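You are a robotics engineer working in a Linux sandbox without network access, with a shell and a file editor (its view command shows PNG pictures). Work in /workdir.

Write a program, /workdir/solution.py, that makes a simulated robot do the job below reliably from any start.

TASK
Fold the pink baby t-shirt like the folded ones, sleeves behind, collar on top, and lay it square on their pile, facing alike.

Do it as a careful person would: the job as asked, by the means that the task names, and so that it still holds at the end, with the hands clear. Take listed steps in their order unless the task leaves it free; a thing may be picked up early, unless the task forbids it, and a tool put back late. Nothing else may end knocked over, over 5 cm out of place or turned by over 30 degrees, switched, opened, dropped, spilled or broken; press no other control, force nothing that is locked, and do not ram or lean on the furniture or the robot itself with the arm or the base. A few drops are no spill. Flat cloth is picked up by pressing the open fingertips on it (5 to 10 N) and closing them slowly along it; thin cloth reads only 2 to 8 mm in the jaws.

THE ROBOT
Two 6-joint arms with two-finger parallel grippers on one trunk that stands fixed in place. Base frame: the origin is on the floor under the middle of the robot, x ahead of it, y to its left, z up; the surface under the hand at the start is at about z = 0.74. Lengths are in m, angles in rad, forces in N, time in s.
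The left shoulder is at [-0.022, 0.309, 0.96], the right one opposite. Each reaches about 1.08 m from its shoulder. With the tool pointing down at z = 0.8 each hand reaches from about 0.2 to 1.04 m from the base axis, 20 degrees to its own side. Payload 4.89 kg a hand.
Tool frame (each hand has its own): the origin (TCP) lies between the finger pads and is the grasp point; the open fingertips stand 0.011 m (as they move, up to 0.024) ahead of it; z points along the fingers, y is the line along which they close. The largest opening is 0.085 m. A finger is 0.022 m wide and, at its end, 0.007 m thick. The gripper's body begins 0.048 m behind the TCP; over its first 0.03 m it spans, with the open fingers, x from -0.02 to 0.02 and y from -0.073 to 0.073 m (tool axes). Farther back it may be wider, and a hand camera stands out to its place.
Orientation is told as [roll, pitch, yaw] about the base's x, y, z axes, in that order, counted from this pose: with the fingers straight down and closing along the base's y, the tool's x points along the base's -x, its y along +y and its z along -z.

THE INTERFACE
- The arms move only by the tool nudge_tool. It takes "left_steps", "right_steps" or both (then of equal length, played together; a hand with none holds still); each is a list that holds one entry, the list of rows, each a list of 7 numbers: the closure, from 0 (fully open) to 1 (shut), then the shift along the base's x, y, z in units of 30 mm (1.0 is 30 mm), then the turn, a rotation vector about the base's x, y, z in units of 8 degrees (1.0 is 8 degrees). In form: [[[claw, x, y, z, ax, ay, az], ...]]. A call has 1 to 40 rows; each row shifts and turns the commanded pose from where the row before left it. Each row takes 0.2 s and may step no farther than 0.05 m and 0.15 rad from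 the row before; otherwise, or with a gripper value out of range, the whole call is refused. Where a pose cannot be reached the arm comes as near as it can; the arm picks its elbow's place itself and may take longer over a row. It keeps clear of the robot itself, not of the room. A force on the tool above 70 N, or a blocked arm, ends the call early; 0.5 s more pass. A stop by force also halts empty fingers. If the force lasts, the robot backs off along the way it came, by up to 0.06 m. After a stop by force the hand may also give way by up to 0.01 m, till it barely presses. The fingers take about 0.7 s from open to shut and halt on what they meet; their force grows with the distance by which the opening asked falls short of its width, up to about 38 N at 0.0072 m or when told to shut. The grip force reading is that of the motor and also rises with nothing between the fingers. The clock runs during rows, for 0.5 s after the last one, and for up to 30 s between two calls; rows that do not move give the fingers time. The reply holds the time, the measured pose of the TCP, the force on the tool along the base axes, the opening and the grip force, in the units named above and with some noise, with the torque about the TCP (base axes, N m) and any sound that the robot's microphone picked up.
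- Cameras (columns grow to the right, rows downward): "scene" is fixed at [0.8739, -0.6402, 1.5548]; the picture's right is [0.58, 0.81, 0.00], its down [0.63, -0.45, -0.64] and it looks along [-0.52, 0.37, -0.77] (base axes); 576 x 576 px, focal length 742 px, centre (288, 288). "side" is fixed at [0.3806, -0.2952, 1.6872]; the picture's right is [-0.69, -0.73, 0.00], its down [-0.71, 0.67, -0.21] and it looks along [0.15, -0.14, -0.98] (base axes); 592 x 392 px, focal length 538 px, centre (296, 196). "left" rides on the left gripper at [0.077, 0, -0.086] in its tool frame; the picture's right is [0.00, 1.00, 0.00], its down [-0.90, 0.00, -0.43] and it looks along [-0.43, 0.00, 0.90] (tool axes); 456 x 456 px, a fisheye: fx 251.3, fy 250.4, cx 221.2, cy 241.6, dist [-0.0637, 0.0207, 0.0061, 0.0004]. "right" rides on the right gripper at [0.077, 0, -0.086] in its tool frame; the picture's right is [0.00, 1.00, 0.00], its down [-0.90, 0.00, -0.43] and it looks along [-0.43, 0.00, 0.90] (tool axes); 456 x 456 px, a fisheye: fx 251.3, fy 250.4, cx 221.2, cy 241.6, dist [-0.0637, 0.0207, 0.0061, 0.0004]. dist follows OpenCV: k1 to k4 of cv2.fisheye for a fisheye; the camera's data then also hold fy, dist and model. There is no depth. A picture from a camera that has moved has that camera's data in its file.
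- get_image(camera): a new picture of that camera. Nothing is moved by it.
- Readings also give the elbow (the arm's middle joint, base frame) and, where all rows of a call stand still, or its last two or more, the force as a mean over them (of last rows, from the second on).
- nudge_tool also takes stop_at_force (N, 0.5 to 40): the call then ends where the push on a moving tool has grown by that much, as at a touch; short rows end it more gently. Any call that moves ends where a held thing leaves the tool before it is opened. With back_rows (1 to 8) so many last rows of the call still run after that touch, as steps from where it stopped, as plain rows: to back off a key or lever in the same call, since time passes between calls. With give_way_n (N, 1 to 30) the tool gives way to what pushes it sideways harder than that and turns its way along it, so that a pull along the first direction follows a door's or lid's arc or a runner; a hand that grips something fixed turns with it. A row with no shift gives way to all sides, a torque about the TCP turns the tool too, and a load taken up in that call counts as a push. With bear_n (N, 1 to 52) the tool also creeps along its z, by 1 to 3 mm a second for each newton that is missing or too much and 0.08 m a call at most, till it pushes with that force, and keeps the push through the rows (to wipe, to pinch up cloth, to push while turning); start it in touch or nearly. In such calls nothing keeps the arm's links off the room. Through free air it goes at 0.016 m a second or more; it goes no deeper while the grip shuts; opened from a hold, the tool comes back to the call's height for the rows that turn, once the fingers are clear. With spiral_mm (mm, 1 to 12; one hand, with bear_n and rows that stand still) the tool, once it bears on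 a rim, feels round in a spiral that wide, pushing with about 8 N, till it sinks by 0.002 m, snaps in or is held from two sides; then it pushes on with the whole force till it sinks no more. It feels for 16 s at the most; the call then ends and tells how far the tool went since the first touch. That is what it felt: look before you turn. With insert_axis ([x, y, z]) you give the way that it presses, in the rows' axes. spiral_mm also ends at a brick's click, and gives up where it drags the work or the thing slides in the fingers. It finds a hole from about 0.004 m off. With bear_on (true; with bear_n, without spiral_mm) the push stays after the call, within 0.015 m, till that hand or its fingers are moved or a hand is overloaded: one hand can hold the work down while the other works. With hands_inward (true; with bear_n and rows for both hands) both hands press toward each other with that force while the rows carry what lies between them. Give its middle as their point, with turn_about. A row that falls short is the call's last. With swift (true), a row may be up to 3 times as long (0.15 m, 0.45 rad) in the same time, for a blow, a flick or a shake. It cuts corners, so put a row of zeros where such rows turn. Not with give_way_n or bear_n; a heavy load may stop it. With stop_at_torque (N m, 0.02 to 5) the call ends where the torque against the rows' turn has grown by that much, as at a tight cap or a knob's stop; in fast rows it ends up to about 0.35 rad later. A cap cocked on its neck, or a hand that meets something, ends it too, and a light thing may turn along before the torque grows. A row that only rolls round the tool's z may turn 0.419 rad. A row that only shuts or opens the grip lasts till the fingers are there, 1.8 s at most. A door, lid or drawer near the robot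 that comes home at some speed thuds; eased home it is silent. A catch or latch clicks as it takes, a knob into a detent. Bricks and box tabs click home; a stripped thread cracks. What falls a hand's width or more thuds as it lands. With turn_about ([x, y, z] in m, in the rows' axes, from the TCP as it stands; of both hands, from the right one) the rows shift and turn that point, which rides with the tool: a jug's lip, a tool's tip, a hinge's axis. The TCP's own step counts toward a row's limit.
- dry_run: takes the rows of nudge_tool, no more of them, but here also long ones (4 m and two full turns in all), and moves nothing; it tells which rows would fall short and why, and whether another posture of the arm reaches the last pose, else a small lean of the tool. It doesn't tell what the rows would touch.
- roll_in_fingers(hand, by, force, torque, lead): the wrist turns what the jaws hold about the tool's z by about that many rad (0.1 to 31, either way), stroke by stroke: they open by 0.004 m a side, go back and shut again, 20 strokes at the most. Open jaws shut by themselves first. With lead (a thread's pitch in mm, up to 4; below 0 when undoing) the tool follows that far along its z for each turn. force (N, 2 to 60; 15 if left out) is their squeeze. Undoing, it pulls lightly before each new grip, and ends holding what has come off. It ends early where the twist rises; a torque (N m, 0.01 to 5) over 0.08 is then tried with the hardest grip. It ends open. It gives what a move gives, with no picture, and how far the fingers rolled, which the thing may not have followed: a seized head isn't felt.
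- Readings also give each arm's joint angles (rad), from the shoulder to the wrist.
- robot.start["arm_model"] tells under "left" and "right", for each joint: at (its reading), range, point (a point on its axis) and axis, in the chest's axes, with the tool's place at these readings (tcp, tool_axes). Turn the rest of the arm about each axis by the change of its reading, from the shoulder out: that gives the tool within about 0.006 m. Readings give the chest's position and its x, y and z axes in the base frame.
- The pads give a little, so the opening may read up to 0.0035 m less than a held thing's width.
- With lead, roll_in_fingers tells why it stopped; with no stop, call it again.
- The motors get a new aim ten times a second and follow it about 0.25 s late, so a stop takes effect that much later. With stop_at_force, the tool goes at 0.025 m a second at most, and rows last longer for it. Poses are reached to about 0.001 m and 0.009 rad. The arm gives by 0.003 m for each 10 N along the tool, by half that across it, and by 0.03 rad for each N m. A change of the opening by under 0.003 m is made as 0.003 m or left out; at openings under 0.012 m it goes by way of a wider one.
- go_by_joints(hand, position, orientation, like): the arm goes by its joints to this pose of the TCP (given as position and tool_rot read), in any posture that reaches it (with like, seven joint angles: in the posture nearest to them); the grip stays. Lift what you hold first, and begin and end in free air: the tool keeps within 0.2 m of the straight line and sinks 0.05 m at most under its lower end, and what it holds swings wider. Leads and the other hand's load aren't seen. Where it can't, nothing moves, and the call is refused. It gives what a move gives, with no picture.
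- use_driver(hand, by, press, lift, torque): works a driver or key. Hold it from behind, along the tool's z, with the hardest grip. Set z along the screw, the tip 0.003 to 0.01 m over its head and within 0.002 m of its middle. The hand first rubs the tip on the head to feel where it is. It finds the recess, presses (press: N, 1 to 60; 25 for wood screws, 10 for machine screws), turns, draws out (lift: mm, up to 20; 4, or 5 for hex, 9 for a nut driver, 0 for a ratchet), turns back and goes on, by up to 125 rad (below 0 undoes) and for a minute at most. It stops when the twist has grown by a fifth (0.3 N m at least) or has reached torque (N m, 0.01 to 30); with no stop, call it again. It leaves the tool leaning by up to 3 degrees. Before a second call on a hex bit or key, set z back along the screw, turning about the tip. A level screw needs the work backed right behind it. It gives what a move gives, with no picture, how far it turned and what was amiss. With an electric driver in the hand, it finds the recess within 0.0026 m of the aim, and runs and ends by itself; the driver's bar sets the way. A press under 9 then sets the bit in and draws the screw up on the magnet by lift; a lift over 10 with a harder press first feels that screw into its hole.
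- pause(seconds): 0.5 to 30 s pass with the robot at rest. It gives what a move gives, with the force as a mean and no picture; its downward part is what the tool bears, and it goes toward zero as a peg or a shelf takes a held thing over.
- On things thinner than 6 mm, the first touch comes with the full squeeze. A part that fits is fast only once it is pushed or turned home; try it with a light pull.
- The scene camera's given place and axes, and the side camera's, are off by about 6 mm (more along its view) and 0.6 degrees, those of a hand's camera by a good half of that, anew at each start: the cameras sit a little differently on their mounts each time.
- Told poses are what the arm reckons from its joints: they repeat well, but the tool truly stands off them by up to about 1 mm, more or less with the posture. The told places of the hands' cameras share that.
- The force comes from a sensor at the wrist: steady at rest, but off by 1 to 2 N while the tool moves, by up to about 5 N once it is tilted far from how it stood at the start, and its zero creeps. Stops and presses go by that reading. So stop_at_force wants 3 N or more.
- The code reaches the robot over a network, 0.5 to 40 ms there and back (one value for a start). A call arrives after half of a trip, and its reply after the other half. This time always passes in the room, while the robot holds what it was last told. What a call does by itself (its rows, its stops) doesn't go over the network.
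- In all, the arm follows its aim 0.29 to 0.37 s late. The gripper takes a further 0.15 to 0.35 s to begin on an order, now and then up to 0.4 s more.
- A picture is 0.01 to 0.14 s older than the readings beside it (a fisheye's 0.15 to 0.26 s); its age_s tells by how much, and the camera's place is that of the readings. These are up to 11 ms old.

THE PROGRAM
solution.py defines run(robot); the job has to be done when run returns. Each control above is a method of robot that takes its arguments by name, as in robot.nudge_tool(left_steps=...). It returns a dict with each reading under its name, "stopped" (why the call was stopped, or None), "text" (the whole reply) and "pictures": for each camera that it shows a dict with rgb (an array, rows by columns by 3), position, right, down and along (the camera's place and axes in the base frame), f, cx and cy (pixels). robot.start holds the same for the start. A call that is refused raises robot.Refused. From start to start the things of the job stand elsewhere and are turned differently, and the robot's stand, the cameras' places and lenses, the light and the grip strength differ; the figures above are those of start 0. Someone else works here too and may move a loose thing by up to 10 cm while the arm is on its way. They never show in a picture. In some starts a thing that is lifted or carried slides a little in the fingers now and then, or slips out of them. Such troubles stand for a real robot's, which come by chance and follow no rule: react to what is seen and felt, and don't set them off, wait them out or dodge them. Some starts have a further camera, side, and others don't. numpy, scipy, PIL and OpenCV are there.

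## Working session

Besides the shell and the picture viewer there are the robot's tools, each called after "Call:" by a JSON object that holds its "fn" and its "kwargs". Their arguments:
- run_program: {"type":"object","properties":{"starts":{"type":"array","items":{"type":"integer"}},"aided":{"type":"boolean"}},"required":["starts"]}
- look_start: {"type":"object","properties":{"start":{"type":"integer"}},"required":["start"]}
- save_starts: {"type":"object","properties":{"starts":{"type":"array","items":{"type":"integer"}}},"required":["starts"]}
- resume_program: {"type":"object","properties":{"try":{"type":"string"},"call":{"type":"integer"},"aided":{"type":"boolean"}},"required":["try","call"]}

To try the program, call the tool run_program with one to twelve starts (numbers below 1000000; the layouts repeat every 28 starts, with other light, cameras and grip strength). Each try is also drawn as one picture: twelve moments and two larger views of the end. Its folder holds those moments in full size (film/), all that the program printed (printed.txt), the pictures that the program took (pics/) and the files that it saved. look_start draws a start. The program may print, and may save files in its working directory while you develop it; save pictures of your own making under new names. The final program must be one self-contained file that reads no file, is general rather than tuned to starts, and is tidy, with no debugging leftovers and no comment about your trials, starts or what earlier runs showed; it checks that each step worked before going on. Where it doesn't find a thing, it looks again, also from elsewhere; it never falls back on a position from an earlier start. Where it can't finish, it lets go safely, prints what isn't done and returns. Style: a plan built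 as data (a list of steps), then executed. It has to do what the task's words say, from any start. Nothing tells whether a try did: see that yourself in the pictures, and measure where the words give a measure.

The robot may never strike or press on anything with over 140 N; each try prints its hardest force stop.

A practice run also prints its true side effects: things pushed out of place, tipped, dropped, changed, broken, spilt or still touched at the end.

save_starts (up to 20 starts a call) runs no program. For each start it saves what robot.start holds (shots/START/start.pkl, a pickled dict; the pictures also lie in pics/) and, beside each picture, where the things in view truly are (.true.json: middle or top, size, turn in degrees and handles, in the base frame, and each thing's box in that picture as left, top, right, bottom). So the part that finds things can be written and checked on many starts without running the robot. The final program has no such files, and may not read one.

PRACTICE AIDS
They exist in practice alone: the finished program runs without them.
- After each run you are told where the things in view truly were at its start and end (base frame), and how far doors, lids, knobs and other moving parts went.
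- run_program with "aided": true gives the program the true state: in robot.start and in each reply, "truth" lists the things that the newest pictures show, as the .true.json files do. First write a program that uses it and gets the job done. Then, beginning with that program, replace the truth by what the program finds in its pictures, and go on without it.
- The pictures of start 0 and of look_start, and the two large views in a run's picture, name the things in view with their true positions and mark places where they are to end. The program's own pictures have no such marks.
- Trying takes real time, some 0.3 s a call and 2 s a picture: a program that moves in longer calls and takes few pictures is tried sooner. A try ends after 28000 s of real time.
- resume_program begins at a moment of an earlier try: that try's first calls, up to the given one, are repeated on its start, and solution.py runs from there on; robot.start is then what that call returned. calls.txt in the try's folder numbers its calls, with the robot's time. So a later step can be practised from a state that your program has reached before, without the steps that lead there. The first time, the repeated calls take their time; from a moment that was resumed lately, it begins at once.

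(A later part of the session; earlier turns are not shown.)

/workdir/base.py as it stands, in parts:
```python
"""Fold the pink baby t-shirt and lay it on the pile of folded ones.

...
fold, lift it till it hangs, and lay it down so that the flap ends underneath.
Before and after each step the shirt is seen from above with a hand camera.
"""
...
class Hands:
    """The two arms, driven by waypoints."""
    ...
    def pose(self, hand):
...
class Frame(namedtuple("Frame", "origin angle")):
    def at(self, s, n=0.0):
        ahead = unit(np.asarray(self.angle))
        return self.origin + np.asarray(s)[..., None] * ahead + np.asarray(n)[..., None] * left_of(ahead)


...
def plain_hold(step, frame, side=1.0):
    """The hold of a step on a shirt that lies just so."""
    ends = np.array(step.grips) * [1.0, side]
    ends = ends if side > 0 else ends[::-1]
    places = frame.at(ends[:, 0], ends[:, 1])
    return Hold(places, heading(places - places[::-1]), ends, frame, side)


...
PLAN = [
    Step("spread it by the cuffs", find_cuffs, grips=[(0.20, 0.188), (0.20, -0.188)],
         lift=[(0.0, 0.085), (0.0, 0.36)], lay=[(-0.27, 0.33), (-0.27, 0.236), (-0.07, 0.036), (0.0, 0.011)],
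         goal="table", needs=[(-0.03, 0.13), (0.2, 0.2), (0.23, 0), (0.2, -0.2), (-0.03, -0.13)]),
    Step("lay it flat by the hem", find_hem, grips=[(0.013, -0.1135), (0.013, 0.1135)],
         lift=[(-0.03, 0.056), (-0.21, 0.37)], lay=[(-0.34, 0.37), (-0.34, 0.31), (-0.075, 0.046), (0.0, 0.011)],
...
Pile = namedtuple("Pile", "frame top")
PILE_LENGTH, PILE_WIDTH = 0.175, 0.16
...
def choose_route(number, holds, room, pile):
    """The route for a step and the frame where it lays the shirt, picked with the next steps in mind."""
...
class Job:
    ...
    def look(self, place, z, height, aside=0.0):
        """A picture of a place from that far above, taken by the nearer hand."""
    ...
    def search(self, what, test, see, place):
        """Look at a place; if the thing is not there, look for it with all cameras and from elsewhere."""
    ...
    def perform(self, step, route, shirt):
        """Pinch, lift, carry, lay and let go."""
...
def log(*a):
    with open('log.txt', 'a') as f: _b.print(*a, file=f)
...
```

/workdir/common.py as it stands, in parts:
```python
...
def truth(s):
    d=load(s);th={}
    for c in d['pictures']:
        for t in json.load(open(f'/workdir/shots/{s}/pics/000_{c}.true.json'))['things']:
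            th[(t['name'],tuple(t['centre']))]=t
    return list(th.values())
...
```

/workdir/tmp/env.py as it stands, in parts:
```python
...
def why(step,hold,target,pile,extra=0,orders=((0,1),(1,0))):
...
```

View /workdir/tmp/a.png

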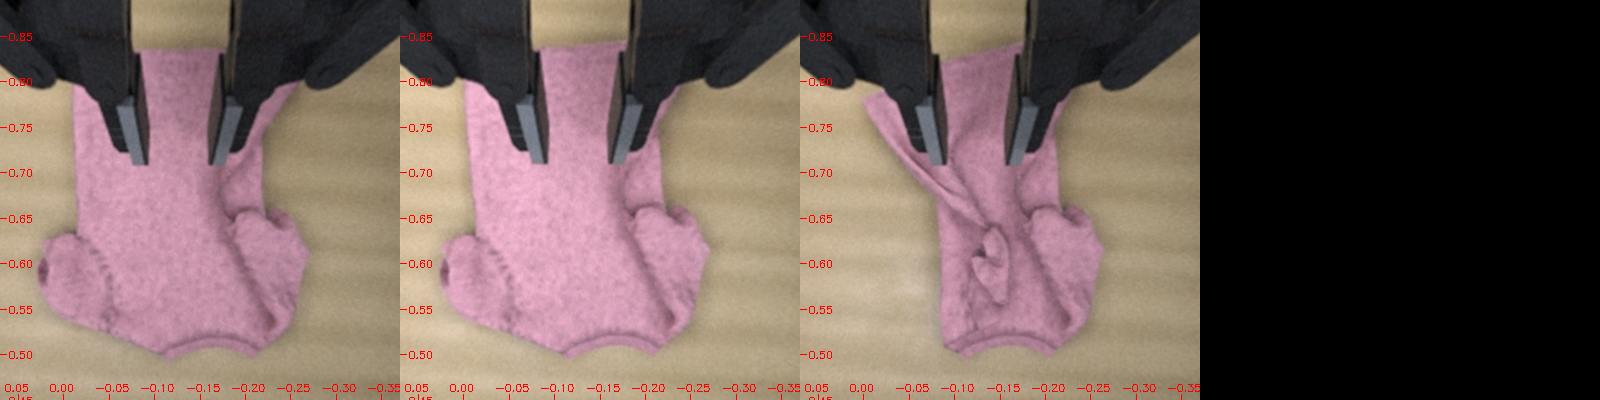

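```bash
cd /workdir && for s in 6 10 12 22 7 21; do echo "== $s"; grep -n -B1 'image' runs/013_start$s/calls.txt | tail -22 | cut -c1-90 | grep -B1 right | head -5; done; head -3 runs/013_start6/calls.txt; grep -B1 'SIGHT.*strip' runs/013*/log.txt | cut -c1-200
```

```text
== 6
== 10
== 12
== 22
== 7
== 21
1 2.1 s nudge_tool
2 2.1 s get_image
3 3.7 s nudge_tool
runs/013_start10/log.txt-   call 14 rows t=129.4 wall=724 | l [0.42, 0.42, 1.05, 0.0, 0.005, 0.003] F=[-0.1, 0.0, -0.3] o=0.0851 | r [0.641, -0.318, 1.079, 0.171, 0.004, -0.003] F=[0.3, -0.1, 0.8] o=0
runs/013_start10/log.txt:SIGHT 6 centre [ 0.605 -0.333] area 0.0510 white 0.00140 strip 3.2 (0.605 -0.499 90)
--
runs/013_start12/log.txt-   call 15 rows t=123.9 wall=608 | l [0.421, 0.419, 1.05, -0.004, 0.005, 0.001] F=[0.4, -0.6, 0.1] o=0.0851 | r [0.688, -0.336, 1.08, 0.131, -0.005, -0.003] F=[1.0, 0.2, -0.8]
runs/013_start12/log.txt:SIGHT 6 centre [ 0.632 -0.352] area 0.0530 white 0.00152 strip 4.8 (0.472 -0.307 -16)
--
runs/013_start21/log.txt-   call 14 rows t=131.7 wall=715 | l [0.42, 0.42, 1.05, 0.0, 0.0, 0.005] F=[-0.1, -0.1, -0.8] o=0.0852 | r [0.64, -0.316, 1.08, 0.177, -0.003, -0.001] F=[-0.6, -0.6, -0.4] o=0
runs/013_start21/log.txt:SIGHT 6 centre [ 0.607 -0.332] area 0.0498 white 0.00214 strip 5.1 (0.604 -0.496 89)
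--
runs/013_start22/log.txt-   call 13 rows t=130.7 wall=769 | l [0.42, 0.42, 1.05, 0.002, -0.0, 0.004] F=[0.3, -0.5, 0.6] o=0.0848 | r [0.745, -0.008, 1.081, 0.541, -0.004, -0.007] F=[-0.1, -0.6, 0.3] o
runs/013_start22/log.txt:SIGHT 5 centre [ 0.716 -0.033] area 0.0493 white 0.00131 strip 6.5 (0.551 -0.033 0)
--
runs/013_start6/log.txt-   call 11 rows t=118.9 wall=612 | l [0.42, 0.42, 1.049, -0.002, 0.002, -0.004] F=[0.0, -0.2, -0.7] o=0.0848 | r [0.653, -0.221, 1.08, 0.319, 0.003, 0.005] F=[0.3, 0.1, -0.1] o
runs/013_start6/log.txt:SIGHT 5 centre [ 0.601 -0.233] area 0.0511 white 0.00158 strip 5.8 (0.519 -0.379 61)
--
runs/013_start7/log.txt-   call 13 rows t=112.3 wall=597 | l [0.421, 0.419, 1.05, -0.0, -0.002, 0.007] F=[-0.4, -0.1, 0.0] o=0.0853 | r [0.754, -0.016, 1.08, 0.53, 0.0, -0.004] F=[0.6, -0.7, 0.5] o=0.
runs/013_start7/log.txt:SIGHT 6 centre [ 0.745 -0.035] area 0.0541 white 0.00138 strip 5.5 (0.738 -0.201 88)
```

```bash
cd /workdir && for p in "6 118.9" "10 129.4" "12 123.9" "22 130.7" "7 112.3" "21 131.7"; do set -- $p; echo $1 $(grep " $2 s nudge" runs/013_start$1/calls.txt); done
cat > tmp/exp1.py <<'E'


def run(robot):
    KEY = {118.9: (6, (0.528, 0.073)), 129.4: (10, (0.724, 0.047)), 123.9: (12, (0.617, -0.096)), 130.7: (22, (0.872, 0.314)), 112.3: (7, (0.914, 0.274)), 131.7: (21, (0.76, -0.039))}
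    start, pile = KEY[round(robot.start['time_s'], 1)]
    n, splay = VAR[start]
    PLAN[4] = PLAN[4]._replace(grips=[(0.165, -n), (0.165, n)], splay=splay, lay=[(-0.147, 0.21), (-0.147, 0.16), (-0.02, 0.035), (0.013, 0.015)])
    job = Job.__new__(Job)
    job.hands = Hands(robot); job.fixed_cameras = ['scene']; job.survey = []; job.pile = None
    here = job.hands.pose('right')[:2] - [0.04, 0.01]
    job.pile = job.search("the pile", plainly_green, job.see_pile, np.array(pile))
    sight = job.search("the shirt", plainly_pink, job.see_shirt, here)
    step = PLAN[4]
    route, target = choose_route(4, step.find(step, sight), None, job.pile)
    try:
        job.perform(step, route, sight.shirt)
    except Trouble as t:
        log(t); return
    job.look(job.pile.frame.at(PILE_LENGTH / 2), job.pile.top, 0.36)
VAR = {6: (0.020, 0.45), 12: (0.030, 0.40), 10: (0.040, 0.33), 22: (0.030, 0.40)}
E
cat base.py tmp/exp1.py > solution.py
cat > tmp/p3.py <<'E'
from env import *
for s,o,a,n,sp in [(6,(0.519,-0.379),61,.02,.45),(12,(0.472,-0.307),-16,.03,.4),(10,(0.605,-0.499),90,.04,.33),(22,(.551,-.033),0,.03,.4)]:
    t=max([t for t in truth(s) if 'folded' in t['name']],key=lambda t:t['centre'][2])
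    F=Frame(np.array(t['centre'][:2]),np.radians(t['yaw']+90));pile=Pile(Frame(F.at(-.087),F.angle),.795)
    PLAN[4]=PLAN[4]._replace(grips=[(0.165, -n), (0.165, n)], splay=sp, lay=[(-0.147, 0.21), (-0.147, 0.16), (-0.02, 0.035), (0.013, 0.015)])
    h=plain_hold(PLAN[4],Frame(np.array(o),np.radians(a)));h=h._replace(ends=h.ends*[0,1])
    try: choose_route(4,[h],None,pile)
    except Trouble as e: print(s,e);why(PLAN[4],h,pile.frame,pile)
E
python tmp/p3.py
```

```text
6 55 118.9 s nudge_tool
10 57 129.4 s nudge_tool
12 57 123.9 s nudge_tool
22 55 130.7 s nudge_tool
7 57 112.3 s nudge_tool
21 57 131.7 s nudge_tool
ROUTE fold it in half onto the pile: cost 1.33 own 1.33 target [0.442 0.059] 9 lean pinch [26. 26.] max [26. 26.] end [26. 26.] gap 0.026
ROUTE fold it in half onto the pile: cost 1.68 own 1.68 target [ 0.544 -0.049] -33 lean pinch [23. 34.] max [29. 34.] end [23. 34.] gap 0.033
ROUTE fold it in half onto the pile: cost 1.24 own 1.24 target [ 0.655 -0.007] 38 lean pinch [30. 19.] max [30. 20.] end [30. 19.] gap 0.034
ROUTE fold it in half onto the pile: cost 1.26 own 1.26 target [0.801 0.364] -35 lean pinch [23. 23.] max [23. 60.] end [23. 37.] gap 0.043
```

Call:
{"fn": "resume_program", "kwargs": {"try": "013_start6", "call": 55}}

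```text
start 6: the program ran to its end; ended at 157 s after 18 calls; force stops 0; side effects: none; picture: runs/014_start6/film.png
truly, at the start (base frame, m): pink baby t-shirt middle [0.664, -0.265, 0.76], its own corners (two of the hem, then the upper outer ends) [[0.606, -0.314, 0.741], [0.663, -0.343, 0.744], [0.724, -0.359, 0.741], [0.584, -0.198, 0.743]], the middle of its top edge [0.695, -0.273, 0.741], 28% lying open; folded baby t-shirt middle [0.528, 0.073, 0.79], turned -81.0 degrees; folded baby t-shirt middle [0.533, 0.071, 0.77], turned -80.0 degrees; folded baby t-shirt middle [0.537, 0.078, 0.75], turned -83.0 degrees
truly, at the end (base frame, m): pink baby t-shirt middle [0.505, 0.076, 0.813], its own corners (two of the hem, then the upper outer ends) [[0.526, 0.155, 0.798], [0.555, 0.019, 0.802], [0.574, 0.048, 0.804], [0.564, 0.138, 0.801]], the middle of its top edge [0.587, 0.091, 0.802], 31% lying open; folded baby t-shirt middle [0.534, 0.076, 0.79], turned -79.0 degrees; folded baby t-shirt middle [0.534, 0.072, 0.77], turned -80.0 degrees; folded baby t-shirt middle [0.538, 0.078, 0.75], turned -83.0 degrees; red tape gun middle [0.589, 0.364, 0.769], turned 10.0 degrees
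truly, parts that move: white shipping carton right bottom flap turns from 90 (shut) to 0 (open) degrees: -0 at the start, -0 to -0 on the way, -0 at the end; white shipping carton back bottom flap turns from 90 (shut) to 0 (open) degrees: 0 at the start, 0 to 0 on the way, 0 at the end; white shipping carton right wall turns from 90 (shut) to 0 (open) degrees: 2 at the start, 2 to 2 on the way, 2 at the end; white shipping carton back wall turns from 90 (shut) to 0 (open) degrees: 178 at the start, 178 to 178 on the way, 178 at the end; white shipping carton right top flap turns from 90 (shut) to 0 (open) degrees: -0 at the start, -0 to -0 on the way, -0 at the end; white shipping carton back top flap turns from 90 (shut) to 0 (open) degrees: 0 at the start, 0 to 0 on the way, 0 at the end
```

Call:
{"fn": "resume_program", "kwargs": {"try": "013_start12", "call": 57}}

```text
start 12: the program ran to its end; ended at 158 s after 18 calls; force stops 0; side effects: none; picture: runs/015_start12/film.png
truly, at the start (base frame, m): pink baby t-shirt middle [0.585, -0.295, 0.76], its own corners (two of the hem, then the upper outer ends) [[0.515, -0.324, 0.741], [0.56, -0.368, 0.744], [0.613, -0.403, 0.741], [0.53, -0.207, 0.743]], the middle of its top edge [0.612, -0.312, 0.741], 28% lying open; folded baby t-shirt middle [0.617, -0.096, 0.79], turned -123.0 degrees; folded baby t-shirt middle [0.613, -0.104, 0.77], turned -122.0 degrees; folded baby t-shirt middle [0.621, -0.1, 0.75], turned -125.0 degrees
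truly, at the end (base frame, m): pink baby t-shirt middle [0.588, -0.07, 0.811], its own corners (two of the hem, then the upper outer ends) [[0.661, -0.059, 0.805], [0.606, -0.149, 0.814], [0.632, -0.099, 0.811], [0.622, -0.075, 0.807]], the middle of its top edge [0.668, -0.115, 0.802], 31% lying open; folded baby t-shirt middle [0.622, -0.098, 0.79], turned -123.0 degrees; folded baby t-shirt middle [0.614, -0.104, 0.77], turned -122.0 degrees; folded baby t-shirt middle [0.621, -0.101, 0.75], turned -125.0 degrees
truly, parts that move: white shipping carton back bottom flap turns from 90 (shut) to 0 (open) degrees: 0 at the start, 0 to 0 on the way, 0 at the end; white shipping carton right bottom flap turns from 90 (shut) to 0 (open) degrees: -0 at the start, -0 to -0 on the way, -0 at the end; white shipping carton right wall turns from 90 (shut) to 0 (open) degrees: 2 at the start, 2 to 2 on the way, 2 at the end; white shipping carton back wall turns from 90 (shut) to 0 (open) degrees: 178 at the start, 178 to 178 on the way, 178 at the end; white shipping carton front bottom flap turns from 90 (shut) to 0 (open) degrees: 0 at the start, 0 to 0 on the way, 0 at the end; white shipping carton left bottom flap turns from 90 (shut) to 0 (open) degrees: 0 at the start, 0 to 0 on the way, 0 at the end; white shipping carton back top flap turns from 90 (shut) to 0 (open) degrees: 0 at the start, 0 to 0 on the way, 0 at the end; white shipping carton right top flap turns from 90 (shut) to 0 (open) degrees: -0 at the start, -0 to -0 on the way, -0 at the end
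```

Call:
{"fn": "resume_program", "kwargs": {"try": "013_start10", "call": 57}}

```text
start 10: the program ran to its end; ended at 164 s after 18 calls; force stops 0; side effects: none; picture: runs/016_start10/film.png
truly, at the start (base frame, m): pink baby t-shirt middle [0.658, -0.231, 0.76], its own corners (two of the hem, then the upper outer ends) [[0.603, -0.283, 0.741], [0.662, -0.308, 0.744], [0.724, -0.321, 0.741], [0.574, -0.169, 0.743]], the middle of its top edge [0.69, -0.237, 0.741], 27% lying open; folded baby t-shirt middle [0.724, 0.047, 0.79], turned -52.0 degrees; folded baby t-shirt middle [0.729, 0.04, 0.77], turned -51.0 degrees; folded baby t-shirt middle [0.729, 0.048, 0.75], turned -53.0 degrees; red tape gun middle [0.689, 0.314, 0.769], turned 10.0 degrees
truly, at the end (base frame, m): pink baby t-shirt middle [0.698, 0.02, 0.81], its own corners (two of the hem, then the upper outer ends) [[0.682, 0.138, 0.797], [0.787, 0.016, 0.809], [0.751, 0.032, 0.806], [0.733, 0.047, 0.807]], the middle of its top edge [0.77, 0.077, 0.802], 32% lying open; folded baby t-shirt middle [0.725, 0.047, 0.79], turned -52.0 degrees; folded baby t-shirt middle [0.729, 0.04, 0.77], turned -51.0 degrees; folded baby t-shirt middle [0.729, 0.048, 0.75], turned -53.0 degrees; red tape gun middle [0.689, 0.314, 0.769], turned 10.0 degrees
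truly, parts that move: white shipping carton right bottom flap turns from 90 (shut) to 0 (open) degrees: -0 at the start, -0 to -0 on the way, -0 at the end; white shipping carton back bottom flap turns from 90 (shut) to 0 (open) degrees: 0 at the start, 0 to 0 on the way, 0 at the end; white shipping carton right wall turns from 90 (shut) to 0 (open) degrees: 2 at the start, 2 to 2 on the way, 2 at the end; white shipping carton back wall turns from 90 (shut) to 0 (open) degrees: 178 at the start, 178 to 178 on the way, 178 at the end
```

```bash
cd /workdir && ls && wc -l src/*.py && cat mk.sh && cat ends.py && cat rows.py
```

```text
base.py
common.py
ends.py
lib0.py
mk.sh
pics
rows.py
runs
shots
solution.py
src
start0
stats.py
tmp
view.py
   42 src/a_head.py
   92 src/b_arm.py
   97 src/c_move.py
  118 src/d_see.py
   25 src/debug.py
  102 src/e_shape.py
  117 src/f_plan.py
  172 src/g_route.py
  168 src/h_job.py
  933 total
#!/bin/bash
cd /workdir && cat src/[a-z]_*.py src/debug.py > base.py
import sys,glob,re,os
from common import *
from base import *
run=int(sys.argv[1])
ds=sorted(glob.glob(f'runs/{run:03d}_start*'),key=lambda d:int(d.split('start')[1]))
ims=[];lab=[];sc=[]
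for d in ds:
    s=int(d.split('start')[1])
    T=[t for t in truth(s%28) if 'folded' in t['name']]
    t=max(T,key=lambda t:t['centre'][2]) if T else dict(centre=[.914,.274,.79],yaw=-135)
    F=Frame(np.array(t['centre'][:2]),np.radians(t['yaw']+90))
    p=loadpic(sorted(glob.glob(d+'/pics/*_left.png'))[-1])
    ss,nn=np.meshgrid(np.arange(.13,-.13,-.001),np.arange(.13,-.13,-.001),indexing='ij')
    P=F.at(ss,nn);uv=project(p,np.dstack([P,np.full(ss.shape,.81)]))
    im=cv2.remap(p['rgb'],uv,None,cv2.INTER_CUBIC)
    cv2.rectangle(im,(130-81,130-89),(130+81,130+89),(0,0,255),1)
    v=TopView(p,Grid(F.origin,.25,.001),.81);S=largest_patch(pink_cells(v),v.grid,.01)
    if S:
        m=S.distance(P)<0
        if m.any():
            w=lambda a:(lambda x:(int(1000*x.min()),int(1000*x.max())) if len(x) else None)(nn[(abs(ss-a)<.0006)&m])
            print(s,'s',int(1000*ss[m].min()),int(1000*ss[m].max()),'n',int(1000*nn[m].min()),int(1000*nn[m].max()),'n@-.07',w(-.07),'@0',w(0),'@.04',w(.04))
    ims.append(im);lab.append(s)
    f=np.array(Image.open(sorted(glob.glob(d+'/film/*.png'))[-1]).convert('RGB'))
    q=loadpic(d+'/pics/000_scene.png');u=project(q,np.array([*F.origin,.79])).astype(int)
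    if f.shape[:2]==q['rgb'].shape[:2]:
        f=np.pad(f,((130,130),(130,130),(0,0)));u=np.clip(u,0,575);sc.append(f[u[1]:u[1]+260,u[0]:u[0]+260])
    else: sc.append(cv2.resize(f,(260,260)))
if len(sys.argv)>2: sheet(ims,6,'tmp/a.png',lab)
else: sheet(ims+[np.zeros_like(ims[0])]*(-len(ims)%6)+sc,6,'tmp/a.png',lab+['']*30)
import sys,glob,re,os
from common import *
run=int(sys.argv[1]);sz=int(sys.argv[2]) if len(sys.argv)>2 else 228
ds=sorted(glob.glob(f'runs/{run:03d}_start*'),key=lambda d:int(d.split('start')[1]))
if len(sys.argv)>3: ds=[d for d in ds if int(d.split('start')[1]) in eval(sys.argv[3])]
ims=[];lab=[];cols=1600//sz
for d in ds:
    row=[np.array(Image.open(f))[70:-70,70:-70] for f in sorted(glob.glob(d+'/sight*.png'))][1:]
    L=open(d+'/log.txt').read();m=re.findall(r'PILE \[ *(\S+) +(\S+?) *\]',L)
    last=[f for f in sorted(glob.glob(d+'/pics/*_left.png'))][-1]
    c=[float(x) for x in m[-1]]
    row.append(ortho(loadpic(last),c[0]-.15,c[0]+.15,c[1]-.15,c[1]+.15,0.81,0.001))
    row=[cv2.resize(r,(sz,sz),interpolation=cv2.INTER_AREA) for r in row]
    n=-(-len(row)//cols)*cols
    lab+=[d.split('start')[1]]+['']*(n-1);ims+=row+[np.zeros((sz,sz,3),'u1')]*(n-len(row))
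sheet(ims,cols,'tmp/a.png',lab)
```

```bash
cd /workdir && cat src/a_head.py src/b_arm.py src/c_move.py
```

```text
"""Fold the pink baby t-shirt and lay it on the pile of folded ones.

Every fold is made by gravity: both hands pinch the cloth on the line of the
fold, lift it till it hangs, and lay it down so that the flap ends underneath.
Before and after each step the shirt is seen from above with a hand camera.
"""
from collections import namedtuple
from itertools import product

import cv2
import numpy as np
from scipy import ndimage
from scipy.optimize import least_squares
from scipy.spatial.transform import Rotation

HANDS = ("left", "right")
SIDE = {"left": 1.0, "right": -1.0}
TABLE_Z = 0.74


class Trouble(Exception):
    """A step did not go as it should."""


def unit(angle):
    return np.stack([np.cos(angle), np.sin(angle)], -1)


def left_of(v):
    return np.stack([-v[..., 1], v[..., 0]], -1)


def heading(v):
    return np.arctan2(v[..., 1], v[..., 0])


def wrap(angle):
    return (angle + np.pi) % (2 * np.pi) - np.pi


def norm(v):
    return np.linalg.norm(v, axis=-1)


# ---------------------------------------------------------------- arm model
# A pose is [x, y, z, yaw, lean x, lean y]: the place of the shut fingertips,
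# the turn about the vertical, and the angle by which the fingers point aside.

TIP = 0.024                       # shut fingertips ahead of the TCP
TIP_TO_WRIST = 0.266
UPPER_ARM, FOREARM, WRIST_LINK = 0.425, 0.392, 0.100
SHOULDER_OFFSET, WRIST_OFFSET = 0.138, 0.134
STRETCH = UPPER_ARM + FOREARM - 0.008
MOST_ROLL = 2.9
BASE = {h: np.array([0.06, 0.42 * SIDE[h], 0.96]) for h in HANDS}
PARK = {h: np.array([0.42, 0.42 * SIDE[h], 1.05, 0.0, 0.0, 0.0]) for h in HANDS}
UP = np.array([0.0, 0.0, 1.0])
FINGERS_DOWN = np.diag([-1.0, 1.0, -1.0])

# Balls that cover a hand: x, y, z from the fingertips in tool axes, radius.
HAND_BALLS = np.array([
    [0, 0, -0.030, 0.020], [0, 0.045, -0.090, 0.025], [0, -0.045, -0.090, 0.025],
    [0.077, 0, -0.110, 0.028], [-0.045, 0, -0.160, 0.028], [0, 0, -0.120, 0.042],
    [0, 0, -0.170, 0.042], [0, 0, -0.220, 0.042], [0, 0, -0.266, 0.045], [0, 0, -0.300, 0.042]])


def pose_of(xy, z, yaw, lean=(0.0, 0.0)):
    return np.array([xy[0], xy[1], z, yaw, lean[0], lean[1]])


def turn_of(pose):
    """The turn of each pose away from 'fingers straight down'."""
    flat = np.reshape(pose, (-1, 6))
    lean = np.stack([flat[:, 5], -flat[:, 4], 0 * flat[:, 4]], -1)
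    return Rotation.from_rotvec(lean) * Rotation.from_rotvec(flat[:, 3:4] * UP)


def axes_of(pose):
    return (turn_of(pose).as_matrix() @ FINGERS_DOWN).reshape(pose.shape[:-1] + (3, 3))


Posture = namedtuple("Posture", "axes wrist link inward ahead forearm_end spare roll")


def posture(hand, pose):
    """Where the wrist's joints stand, how much reach is to spare, and the last joint's angle."""
    axes = axes_of(pose)
    wrist = pose[..., :3] - TIP_TO_WRIST * axes[..., 2]
    out = (wrist - BASE[hand])[..., :2]
    swing = heading(out) + SIDE[hand] * np.arcsin(np.minimum(WRIST_OFFSET / norm(out), 1.0))
    ahead = np.stack([np.cos(swing), np.sin(swing), 0 * swing], -1)
    aside = np.cross(UP, ahead)
    link = np.cross(axes[..., 2], aside)
    link /= norm(link)[..., None]
    inward = -SIDE[hand] * aside
    forearm_end = wrist - WRIST_LINK * link - WRIST_OFFSET * inward
    span = norm(forearm_end - BASE[hand])
    roll = np.arctan2(-(link * axes[..., 1]).sum(-1), -(link * axes[..., 0]).sum(-1))
    roll = pose[..., 3] - swing + wrap(roll - pose[..., 3] + swing)
    return Posture(axes, wrist, link, inward, ahead, forearm_end,
                   np.minimum(STRETCH - span, span - 0.25), roll)


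def arm_balls(hand, pose):
    """Centres and radii of balls that cover the arm, those of the hand first."""
    p = posture(hand, pose)
    out = p.forearm_end - BASE[hand]
    span = np.clip(norm(out), 0.1, UPPER_ARM + FOREARM)
    rise = np.arctan2(out[..., 2], (out * p.ahead).sum(-1)) + np.arccos(
        np.clip((UPPER_ARM ** 2 + span ** 2 - FOREARM ** 2) / (2 * UPPER_ARM * span), -1, 1))
    elbow = BASE[hand] + UPPER_ARM * (np.cos(rise)[..., None] * p.ahead + np.sin(rise)[..., None] * UP)
    knuckle = p.wrist - WRIST_LINK * p.link
    shift = SHOULDER_OFFSET * p.inward
    bars = [(p.wrist, knuckle - 0.04 * p.link, 4, 0.045),
            (knuckle, p.forearm_end - 0.04 * p.inward, 4, 0.045),
            (p.forearm_end, elbow, 8, 0.047),
            (elbow + 1.2 * shift, BASE[hand] + shift, 6, 0.062)]
    centres = [pose[..., :3] + p.axes @ ball[:3] for ball in HAND_BALLS]
    radii = list(HAND_BALLS[:, 3])
    for a, b, count, radius in bars:
        centres += [a + (b - a) * k for k in np.linspace(0, 1, count)]
        radii += [radius] * count
    return np.stack(centres, -2), np.array(radii)


def ball_gap(first, second):
    """The least distance between two sets of balls."""
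    (a, ra), (b, rb) = first, second
    squares = (a ** 2).sum(-1)[..., :, None] + (b ** 2).sum(-1)[..., None, :] - 2 * a @ np.swapaxes(b, -1, -2)
    return (np.sqrt(np.maximum(squares, 0)) - ra[:, None] - rb).min((-1, -2))


def arm_gap(left, right):
    return ball_gap(arm_balls("left", left), arm_balls("right", right))


# ------------------------------------------------------------------- motion

ROW_SHIFT, ROW_TURN = 0.030, np.radians(8)     # the units of a row
MOST_TURN = 0.14                               # rad a row
FAST, CARRY, GENTLE = 0.048, 0.040, 0.022      # m a row

# A waypoint: the poses of both hands, the step of the rows that lead there, and rows of rest.
Way = namedtuple("Way", "left right step rest", defaults=(FAST, 0))


def rows_between(start, ways):
    """The poses of both hands, row by row: an array of rows by hands by 6."""
    poses = [np.array(start)]
    for way in ways:
        a, b = poses[-1], np.array([way.left, way.right])
        turn = np.abs(b[:, 3] - a[:, 3]) + norm(b[:, 4:] - a[:, 4:])
        shift = norm(b[:, :3] - a[:, :3]) + TIP * norm(b[:, 4:] - a[:, 4:])
        count = int(np.ceil(max(shift.max() / way.step, turn.max() / MOST_TURN, 1)))
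        poses += [a + (b - a) * k / count for k in range(1, count + 1)] + [b] * way.rest
    return np.array(poses)


class Hands:
    """The two arms, driven by waypoints."""

    def __init__(self, robot):
        self.robot = robot
        self.reading = robot.start
        self.claw = {h: 0.0 if self.opening(h) > 0.012 else 1.0 for h in HANDS}
        self.told = {}

    def opening(self, hand):
        return self.reading[hand + "_opening"]

    def pose(self, hand):
        turn = Rotation.from_euler("xyz", self.reading[hand + "_tool_rot"])
        fingers = turn.apply(-UP)
        lean = fingers[:2] / np.sinc(np.arccos(np.clip(-fingers[2], -1, 1)) / np.pi)
        yaw = (Rotation.from_rotvec([-lean[1], lean[0], 0]) * turn).as_rotvec()[2]
        tip = self.reading[hand + "_position"] + TIP * fingers
        pose = pose_of(tip, tip[2], yaw, lean)
        roll = posture(hand, pose).roll
        pose[3] += wrap(roll) - roll
        return pose

    def poses(self):
        return np.array([self.pose(h) for h in HANDS])

    def call(self, rows, **options):
        steps = {h + "_steps": [np.round(r, 5).tolist()] for h, r in rows.items()}
        try:
            self.reading = self.robot.nudge_tool(**steps, **options)
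        except self.robot.Refused as refusal:
            raise Trouble(f"a move was refused: {refusal}")
        DEBUG and debug_call(self, rows)

    def follow(self, ways):
        """Move both hands through the waypoints, and see that they have arrived."""
        poses = rows_between(self.poses(), ways)
        for first in range(0, len(poses) - 1, 40):
            part = poses[first:first + 41].copy()
            rows = {}
            for i, hand in enumerate(HANDS):
                if np.ptp(poses[:, i], axis=0).max() < 1e-3 and self.claw[hand] == self.told.get(hand):
                    continue
                turn = turn_of(part[:, i])
                tcp = part[:, i, :3] + TIP * turn.apply(UP)
                rows[hand] = np.column_stack([
                    np.full(len(part) - 1, self.claw[hand]), np.diff(tcp, axis=0) / ROW_SHIFT,
                    (turn[1:] * turn[:-1].inv()).as_rotvec() / ROW_TURN])
            if rows:
                self.call(rows)
                self.told = dict(self.claw)
            if norm(self.poses()[:, :3] - part[-1, :, :3]).max() > 0.02:
                raise Trouble(f"the hands did not arrive ({self.reading['stopped']})")

    def grip(self, claw):
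        self.call({hand: [[claw] + [0.0] * 6] for hand in HANDS})
        self.claw = dict.fromkeys(HANDS, claw)
        self.told = dict(self.claw)

    def pinch(self):
        """Press the fingertips on the cloth and close them slowly along it."""
        claws = [self.claw["left"]] * 3 + [0.7, 0.8, 0.9] + [1.0] * 4
        self.call({hand: [[claw, 0, 0, -0.002, 0, 0, 0] for claw in claws] for hand in HANDS}, bear_n=7)
        self.claw = dict.fromkeys(HANDS, 1.0)
        self.told = dict(self.claw)

    def check_hold(self):
        for hand in HANDS:
            if self.opening(hand) < 0.0007:
                raise Trouble(f"the {hand} hand holds no cloth")

    def picture(self, camera):
        return self.robot.get_image(camera=camera)["pictures"][camera]
```

```bash
cd /workdir && cat src/d_see.py src/e_shape.py
```

```text
# ----------------------------------------------------------------- pictures


def project(picture, points):
    """The pixels at which a camera sees these points; negative where it doesn't."""
    rel = points - np.array(picture["position"])
    x, y, z = (rel @ np.array(picture[k]) for k in ("right", "down", "along"))
    r = np.hypot(x, y) + 1e-9
    angle = np.arctan2(r, z)
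    if picture.get("model") == "fisheye":
        spread = angle * np.polyval(list(picture["dist"][::-1]) + [1.0], angle ** 2)
    else:
        spread = np.tan(np.minimum(angle, 1.0))
    pixels = np.stack([picture["cx"] + picture["f"] * spread * x / r,
                       picture["cy"] + picture.get("fy", picture["f"]) * spread * y / r], -1)
    return np.where(angle[..., None] < 0.95, pixels, -10.0).astype(np.float32)


class Grid:
    """A square of cells on the table; rows run along x, columns along y."""

    def __init__(self, centre, half, cell):
        self.cell = cell
        self.size = int(2 * half / cell)
        self.origin = np.array(centre[:2]) - half

    def places(self, cells):
        return self.origin + self.cell * np.asarray(cells)

    def all_places(self):
        return self.places(np.moveaxis(np.indices((self.size, self.size)), 0, -1))

    def sample(self, image, places, outside=0.0):
        cells = np.moveaxis((places - self.origin) / self.cell, -1, 0)
        return ndimage.map_coordinates(np.asarray(image, np.float32), cells, order=1, cval=outside)


class TopView:
    """A picture redrawn as a map of the plane at height z."""

    def __init__(self, picture, grid, z):
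        self.grid = grid
        places = grid.all_places()
        pixels = project(picture, np.dstack([places, np.full(places.shape[:2], z)]))
        rgb = cv2.GaussianBlur(picture["rgb"].astype(np.float32), (0, 0), 0.7)
        self.rgb = cv2.remap(rgb, pixels, None, cv2.INTER_LINEAR) + 1.0
        self.bright = self.rgb.mean(-1)
        self.red = np.log(self.rgb[..., 0] / self.rgb[..., 1])
        self.blue = np.log(self.rgb[..., 2] / self.rgb[..., 1])


def blobs(mask, cell, least):
    """The connected parts of a mask with at least that area, the largest first."""
    labels, count = ndimage.label(mask)
    areas = np.bincount(labels.ravel(), minlength=count + 1)[1:] * cell ** 2
    return [labels == k + 1 for k in np.argsort(-areas) if areas[k] >= least]


def plainly_pink(view):
    return (view.bright > 70) & (view.red > 0.17) & (view.red < 0.6) & (view.blue > -0.02) & (view.blue < view.red)


def plainly_green(view):
    return (view.bright > 80) & (view.red < -0.05) & (view.blue < 0.03) & (view.blue > view.red - 0.03)


def plainly_wood(view):
    return (view.bright > 70) & (view.red > 0.0) & (view.red < 0.3) & (view.blue < -0.08) & (view.blue > -0.45)


def rough_place(pictures, test):
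    """Where most pictures show a patch of the colour that passes the test."""
    grid = Grid((0.75, 0.0), 0.75, 0.005)
    votes = sum(ndimage.binary_opening(test(TopView(p, grid, TABLE_Z + 0.04)), iterations=2).astype(float)
                for p in pictures)
    votes = ndimage.uniform_filter(votes, 25)
    if votes.max() < 0.2:
        return None
    return grid.places(np.argwhere(blobs(votes > 0.7 * votes.max(), grid.cell, 0)[0]).mean(0))


def typical(image, mask):
    return np.median(image[mask]) if mask.any() else np.nan


def pink_cells(view):
    """The cells whose colour is nearer to the shirt's than to the table's."""
    tint = view.red + view.blue
    pink, wood = plainly_pink(view), plainly_wood(view)
    return ((tint > 0.5 * typical(tint, pink) + 0.5 * typical(tint, wood)) & (view.red < 0.7)
            & (view.red > 0.5 * typical(view.red, pink)) & (view.bright > 0.4 * typical(view.bright, pink)))


def green_cells(view):
    """The cells whose colour is nearer to that of the pile's top than to the table's."""
    tint = view.blue - view.red
    green, wood = plainly_green(view), plainly_wood(view)
    return ((tint > 0.6 * typical(tint, green) + 0.4 * typical(tint, wood)) & (view.red < 0.08)
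            & (view.bright > 0.5 * typical(view.bright, green)))


def table_cells(view):
    wood = plainly_wood(view)
    return ((np.hypot(view.red - typical(view.red, wood), view.blue - typical(view.blue, wood)) < 0.13)
            & (view.bright > 0.55 * typical(view.bright, wood)))


def top_height(pictures, place):
    """The height at which two pictures agree best about the pattern round a place."""
    grid = Grid(place, 0.05, 0.0015)
    heights = np.arange(TABLE_Z, TABLE_Z + 0.15, 0.002)
    scores = []
    for z in heights:
        views = [TopView(picture, grid, z).bright for picture in pictures]
        scores.append(np.corrcoef([(v - ndimage.gaussian_filter(v, 6)).ravel() for v in views])[0, 1])
    return heights[np.nanargmax(scores)]


# ------------------------------------------------------------------- shapes
# A frame lies on a garment: s runs from its lower edge toward the collar, n to the left of that.


class Frame(namedtuple("Frame", "origin angle")):
    def at(self, s, n=0.0):
        ahead = unit(np.asarray(self.angle))
        return self.origin + np.asarray(s)[..., None] * ahead + np.asarray(n)[..., None] * left_of(ahead)


def outline(*halves):
    """Points just outside and inside the edges of a shape, as rows of s, n and distance.

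    Each half is a list of lines; the first lies left of the middle, the last right of it.
    """
    rows = []
    for side, half in ((1.0, halves[0]), (-1.0, halves[-1])):
        for line in half:
            line = np.array(line) * [1.0, side]
            for a, b in zip(line[:-1], line[1:]):
                count = int(np.ceil(norm(b - a) / 0.008))
                edge = a + (b - a) * (np.arange(count)[:, None] + 0.5) / count
                outward = side * left_of(b - a) / norm(b - a)
                rows += [np.column_stack([edge + d * outward, np.full(count, d)]) for d in (-0.003, 0.003)]
    return np.vstack(rows)


HALF_WIDTH, LENGTH = 0.1315, 0.343
NECK = [(0.327, 0.075), (LENGTH, 0.050), (0.332, 0.030), (0.328, 0.0)]
OPEN_SIDE = [[(0, 0), (0, HALF_WIDTH), (0.16, HALF_WIDTH)], [(0.308, 0.115)] + NECK]
FOLDED_SIDE = [[(0, 0), (0, 0.078), (0.30, 0.075)] + NECK]
CUFF = np.vstack([outline([[(0, 0), (0, 0.040), (0.012, 0.040)]])]
                 + [(s, n, 0.008) for s in (0.0, 0.003) for n in (-0.048, 0.048)])
HEM = outline([[(0, 0), (0, HALF_WIDTH), (0.08, HALF_WIDTH)]])
FLAT = outline(OPEN_SIDE)
ONE_SIDE_OPEN = {1.0: outline(OPEN_SIDE, FOLDED_SIDE), -1.0: outline(FOLDED_SIDE, OPEN_SIDE)}
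STRIP = outline(FOLDED_SIDE)
PACKET = outline([[(0, 0), (0.003, 0.052), (0.016, 0.069), (0.100, 0.080), (0.147, 0.077), (0.162, 0.062),
                   (0.170, 0.042), (0.163, 0.015), (0.163, 0)]])

Fit = namedtuple("Fit", "frame misfit")


class Silhouette:
    """The outline of a thing on a grid."""

    def __init__(self, mask, grid):
        self.grid = grid
        self.mask = mask
        gap = ndimage.distance_transform_edt(~self.mask) - ndimage.distance_transform_edt(self.mask)
        self.field = ndimage.gaussian_filter(gap - 0.5 * np.sign(gap), 1.0) * grid.cell
        self.area = self.mask.sum() * grid.cell ** 2
        self.centre = grid.places(np.argwhere(self.mask).mean(0))
        contours = cv2.findContours(self.mask.astype(np.uint8), cv2.RETR_EXTERNAL, cv2.CHAIN_APPROX_NONE)[0]
        self.rim = grid.places(max(contours, key=len)[::2, 0, ::-1])

    def distance(self, places):
        """How far these places lie outside; negative inside."""
        return self.grid.sample(self.field, places, outside=0.1)

    def reach(self, place, direction):
        """How far it is from a place inside to the edge."""
        steps = np.arange(0.0, 0.4, 0.001)
        return steps[np.argmax(self.distance(place + steps[:, None] * direction) > 0)]

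    def fits(self, shape, count=4):
        """The best ways to lay a shape on this outline, each at another place."""
        def errors(x):
            return self.distance(Frame(x[..., None, :2], x[..., 2:]).at(shape[:, 0], shape[:, 1])) - shape[:, 2]

        base = np.abs(shape[shape[:, 0] < 0.004, 1]).max()
        span = int(0.3 * base / self.grid.cell)
        chords = np.roll(self.rim, -span, 0) - np.roll(self.rim, span, 0)
        guesses = np.column_stack([self.rim, heading(left_of(chords))])
        costs = np.minimum(np.abs(errors(guesses)), 0.03).mean(-1)
        found = []
        while len(found) < count and np.isfinite(costs).any():
            guess = guesses[np.argmin(costs)]
            costs[norm(self.rim - guess[:2]) < base] = np.inf
            x = least_squares(errors, guess, loss="soft_l1", f_scale=0.003, x_scale=[1, 1, 5], diff_step=1e-4,
                              max_nfev=20).x
            found.append(Fit(Frame(x[:2], wrap(x[2])), np.percentile(np.abs(errors(x)), 95)))
        return sorted(found, key=lambda fit: fit.misfit)


def largest_patch(cells, grid, least):
    """The outline of the largest patch of these cells, if it has at least that area."""
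    patches = blobs(ndimage.binary_opening(cells, iterations=2), grid.cell, least)
    return Silhouette(ndimage.binary_fill_holes(patches[0]), grid) if patches else None


def free_room(pictures):
    """The part of the table that is bare or has just the shirt on it."""
    grid = Grid((0.75, 0.0), 0.8, 0.005)
    free = False
    for picture in pictures:
        view = TopView(picture, grid, TABLE_Z)
        shirt = ndimage.binary_dilation(ndimage.binary_opening(plainly_pink(view), iterations=2), iterations=4)
        free = free | ndimage.binary_opening(table_cells(view) | shirt, iterations=6)
    return Silhouette(ndimage.binary_closing(free, iterations=2), grid)
```

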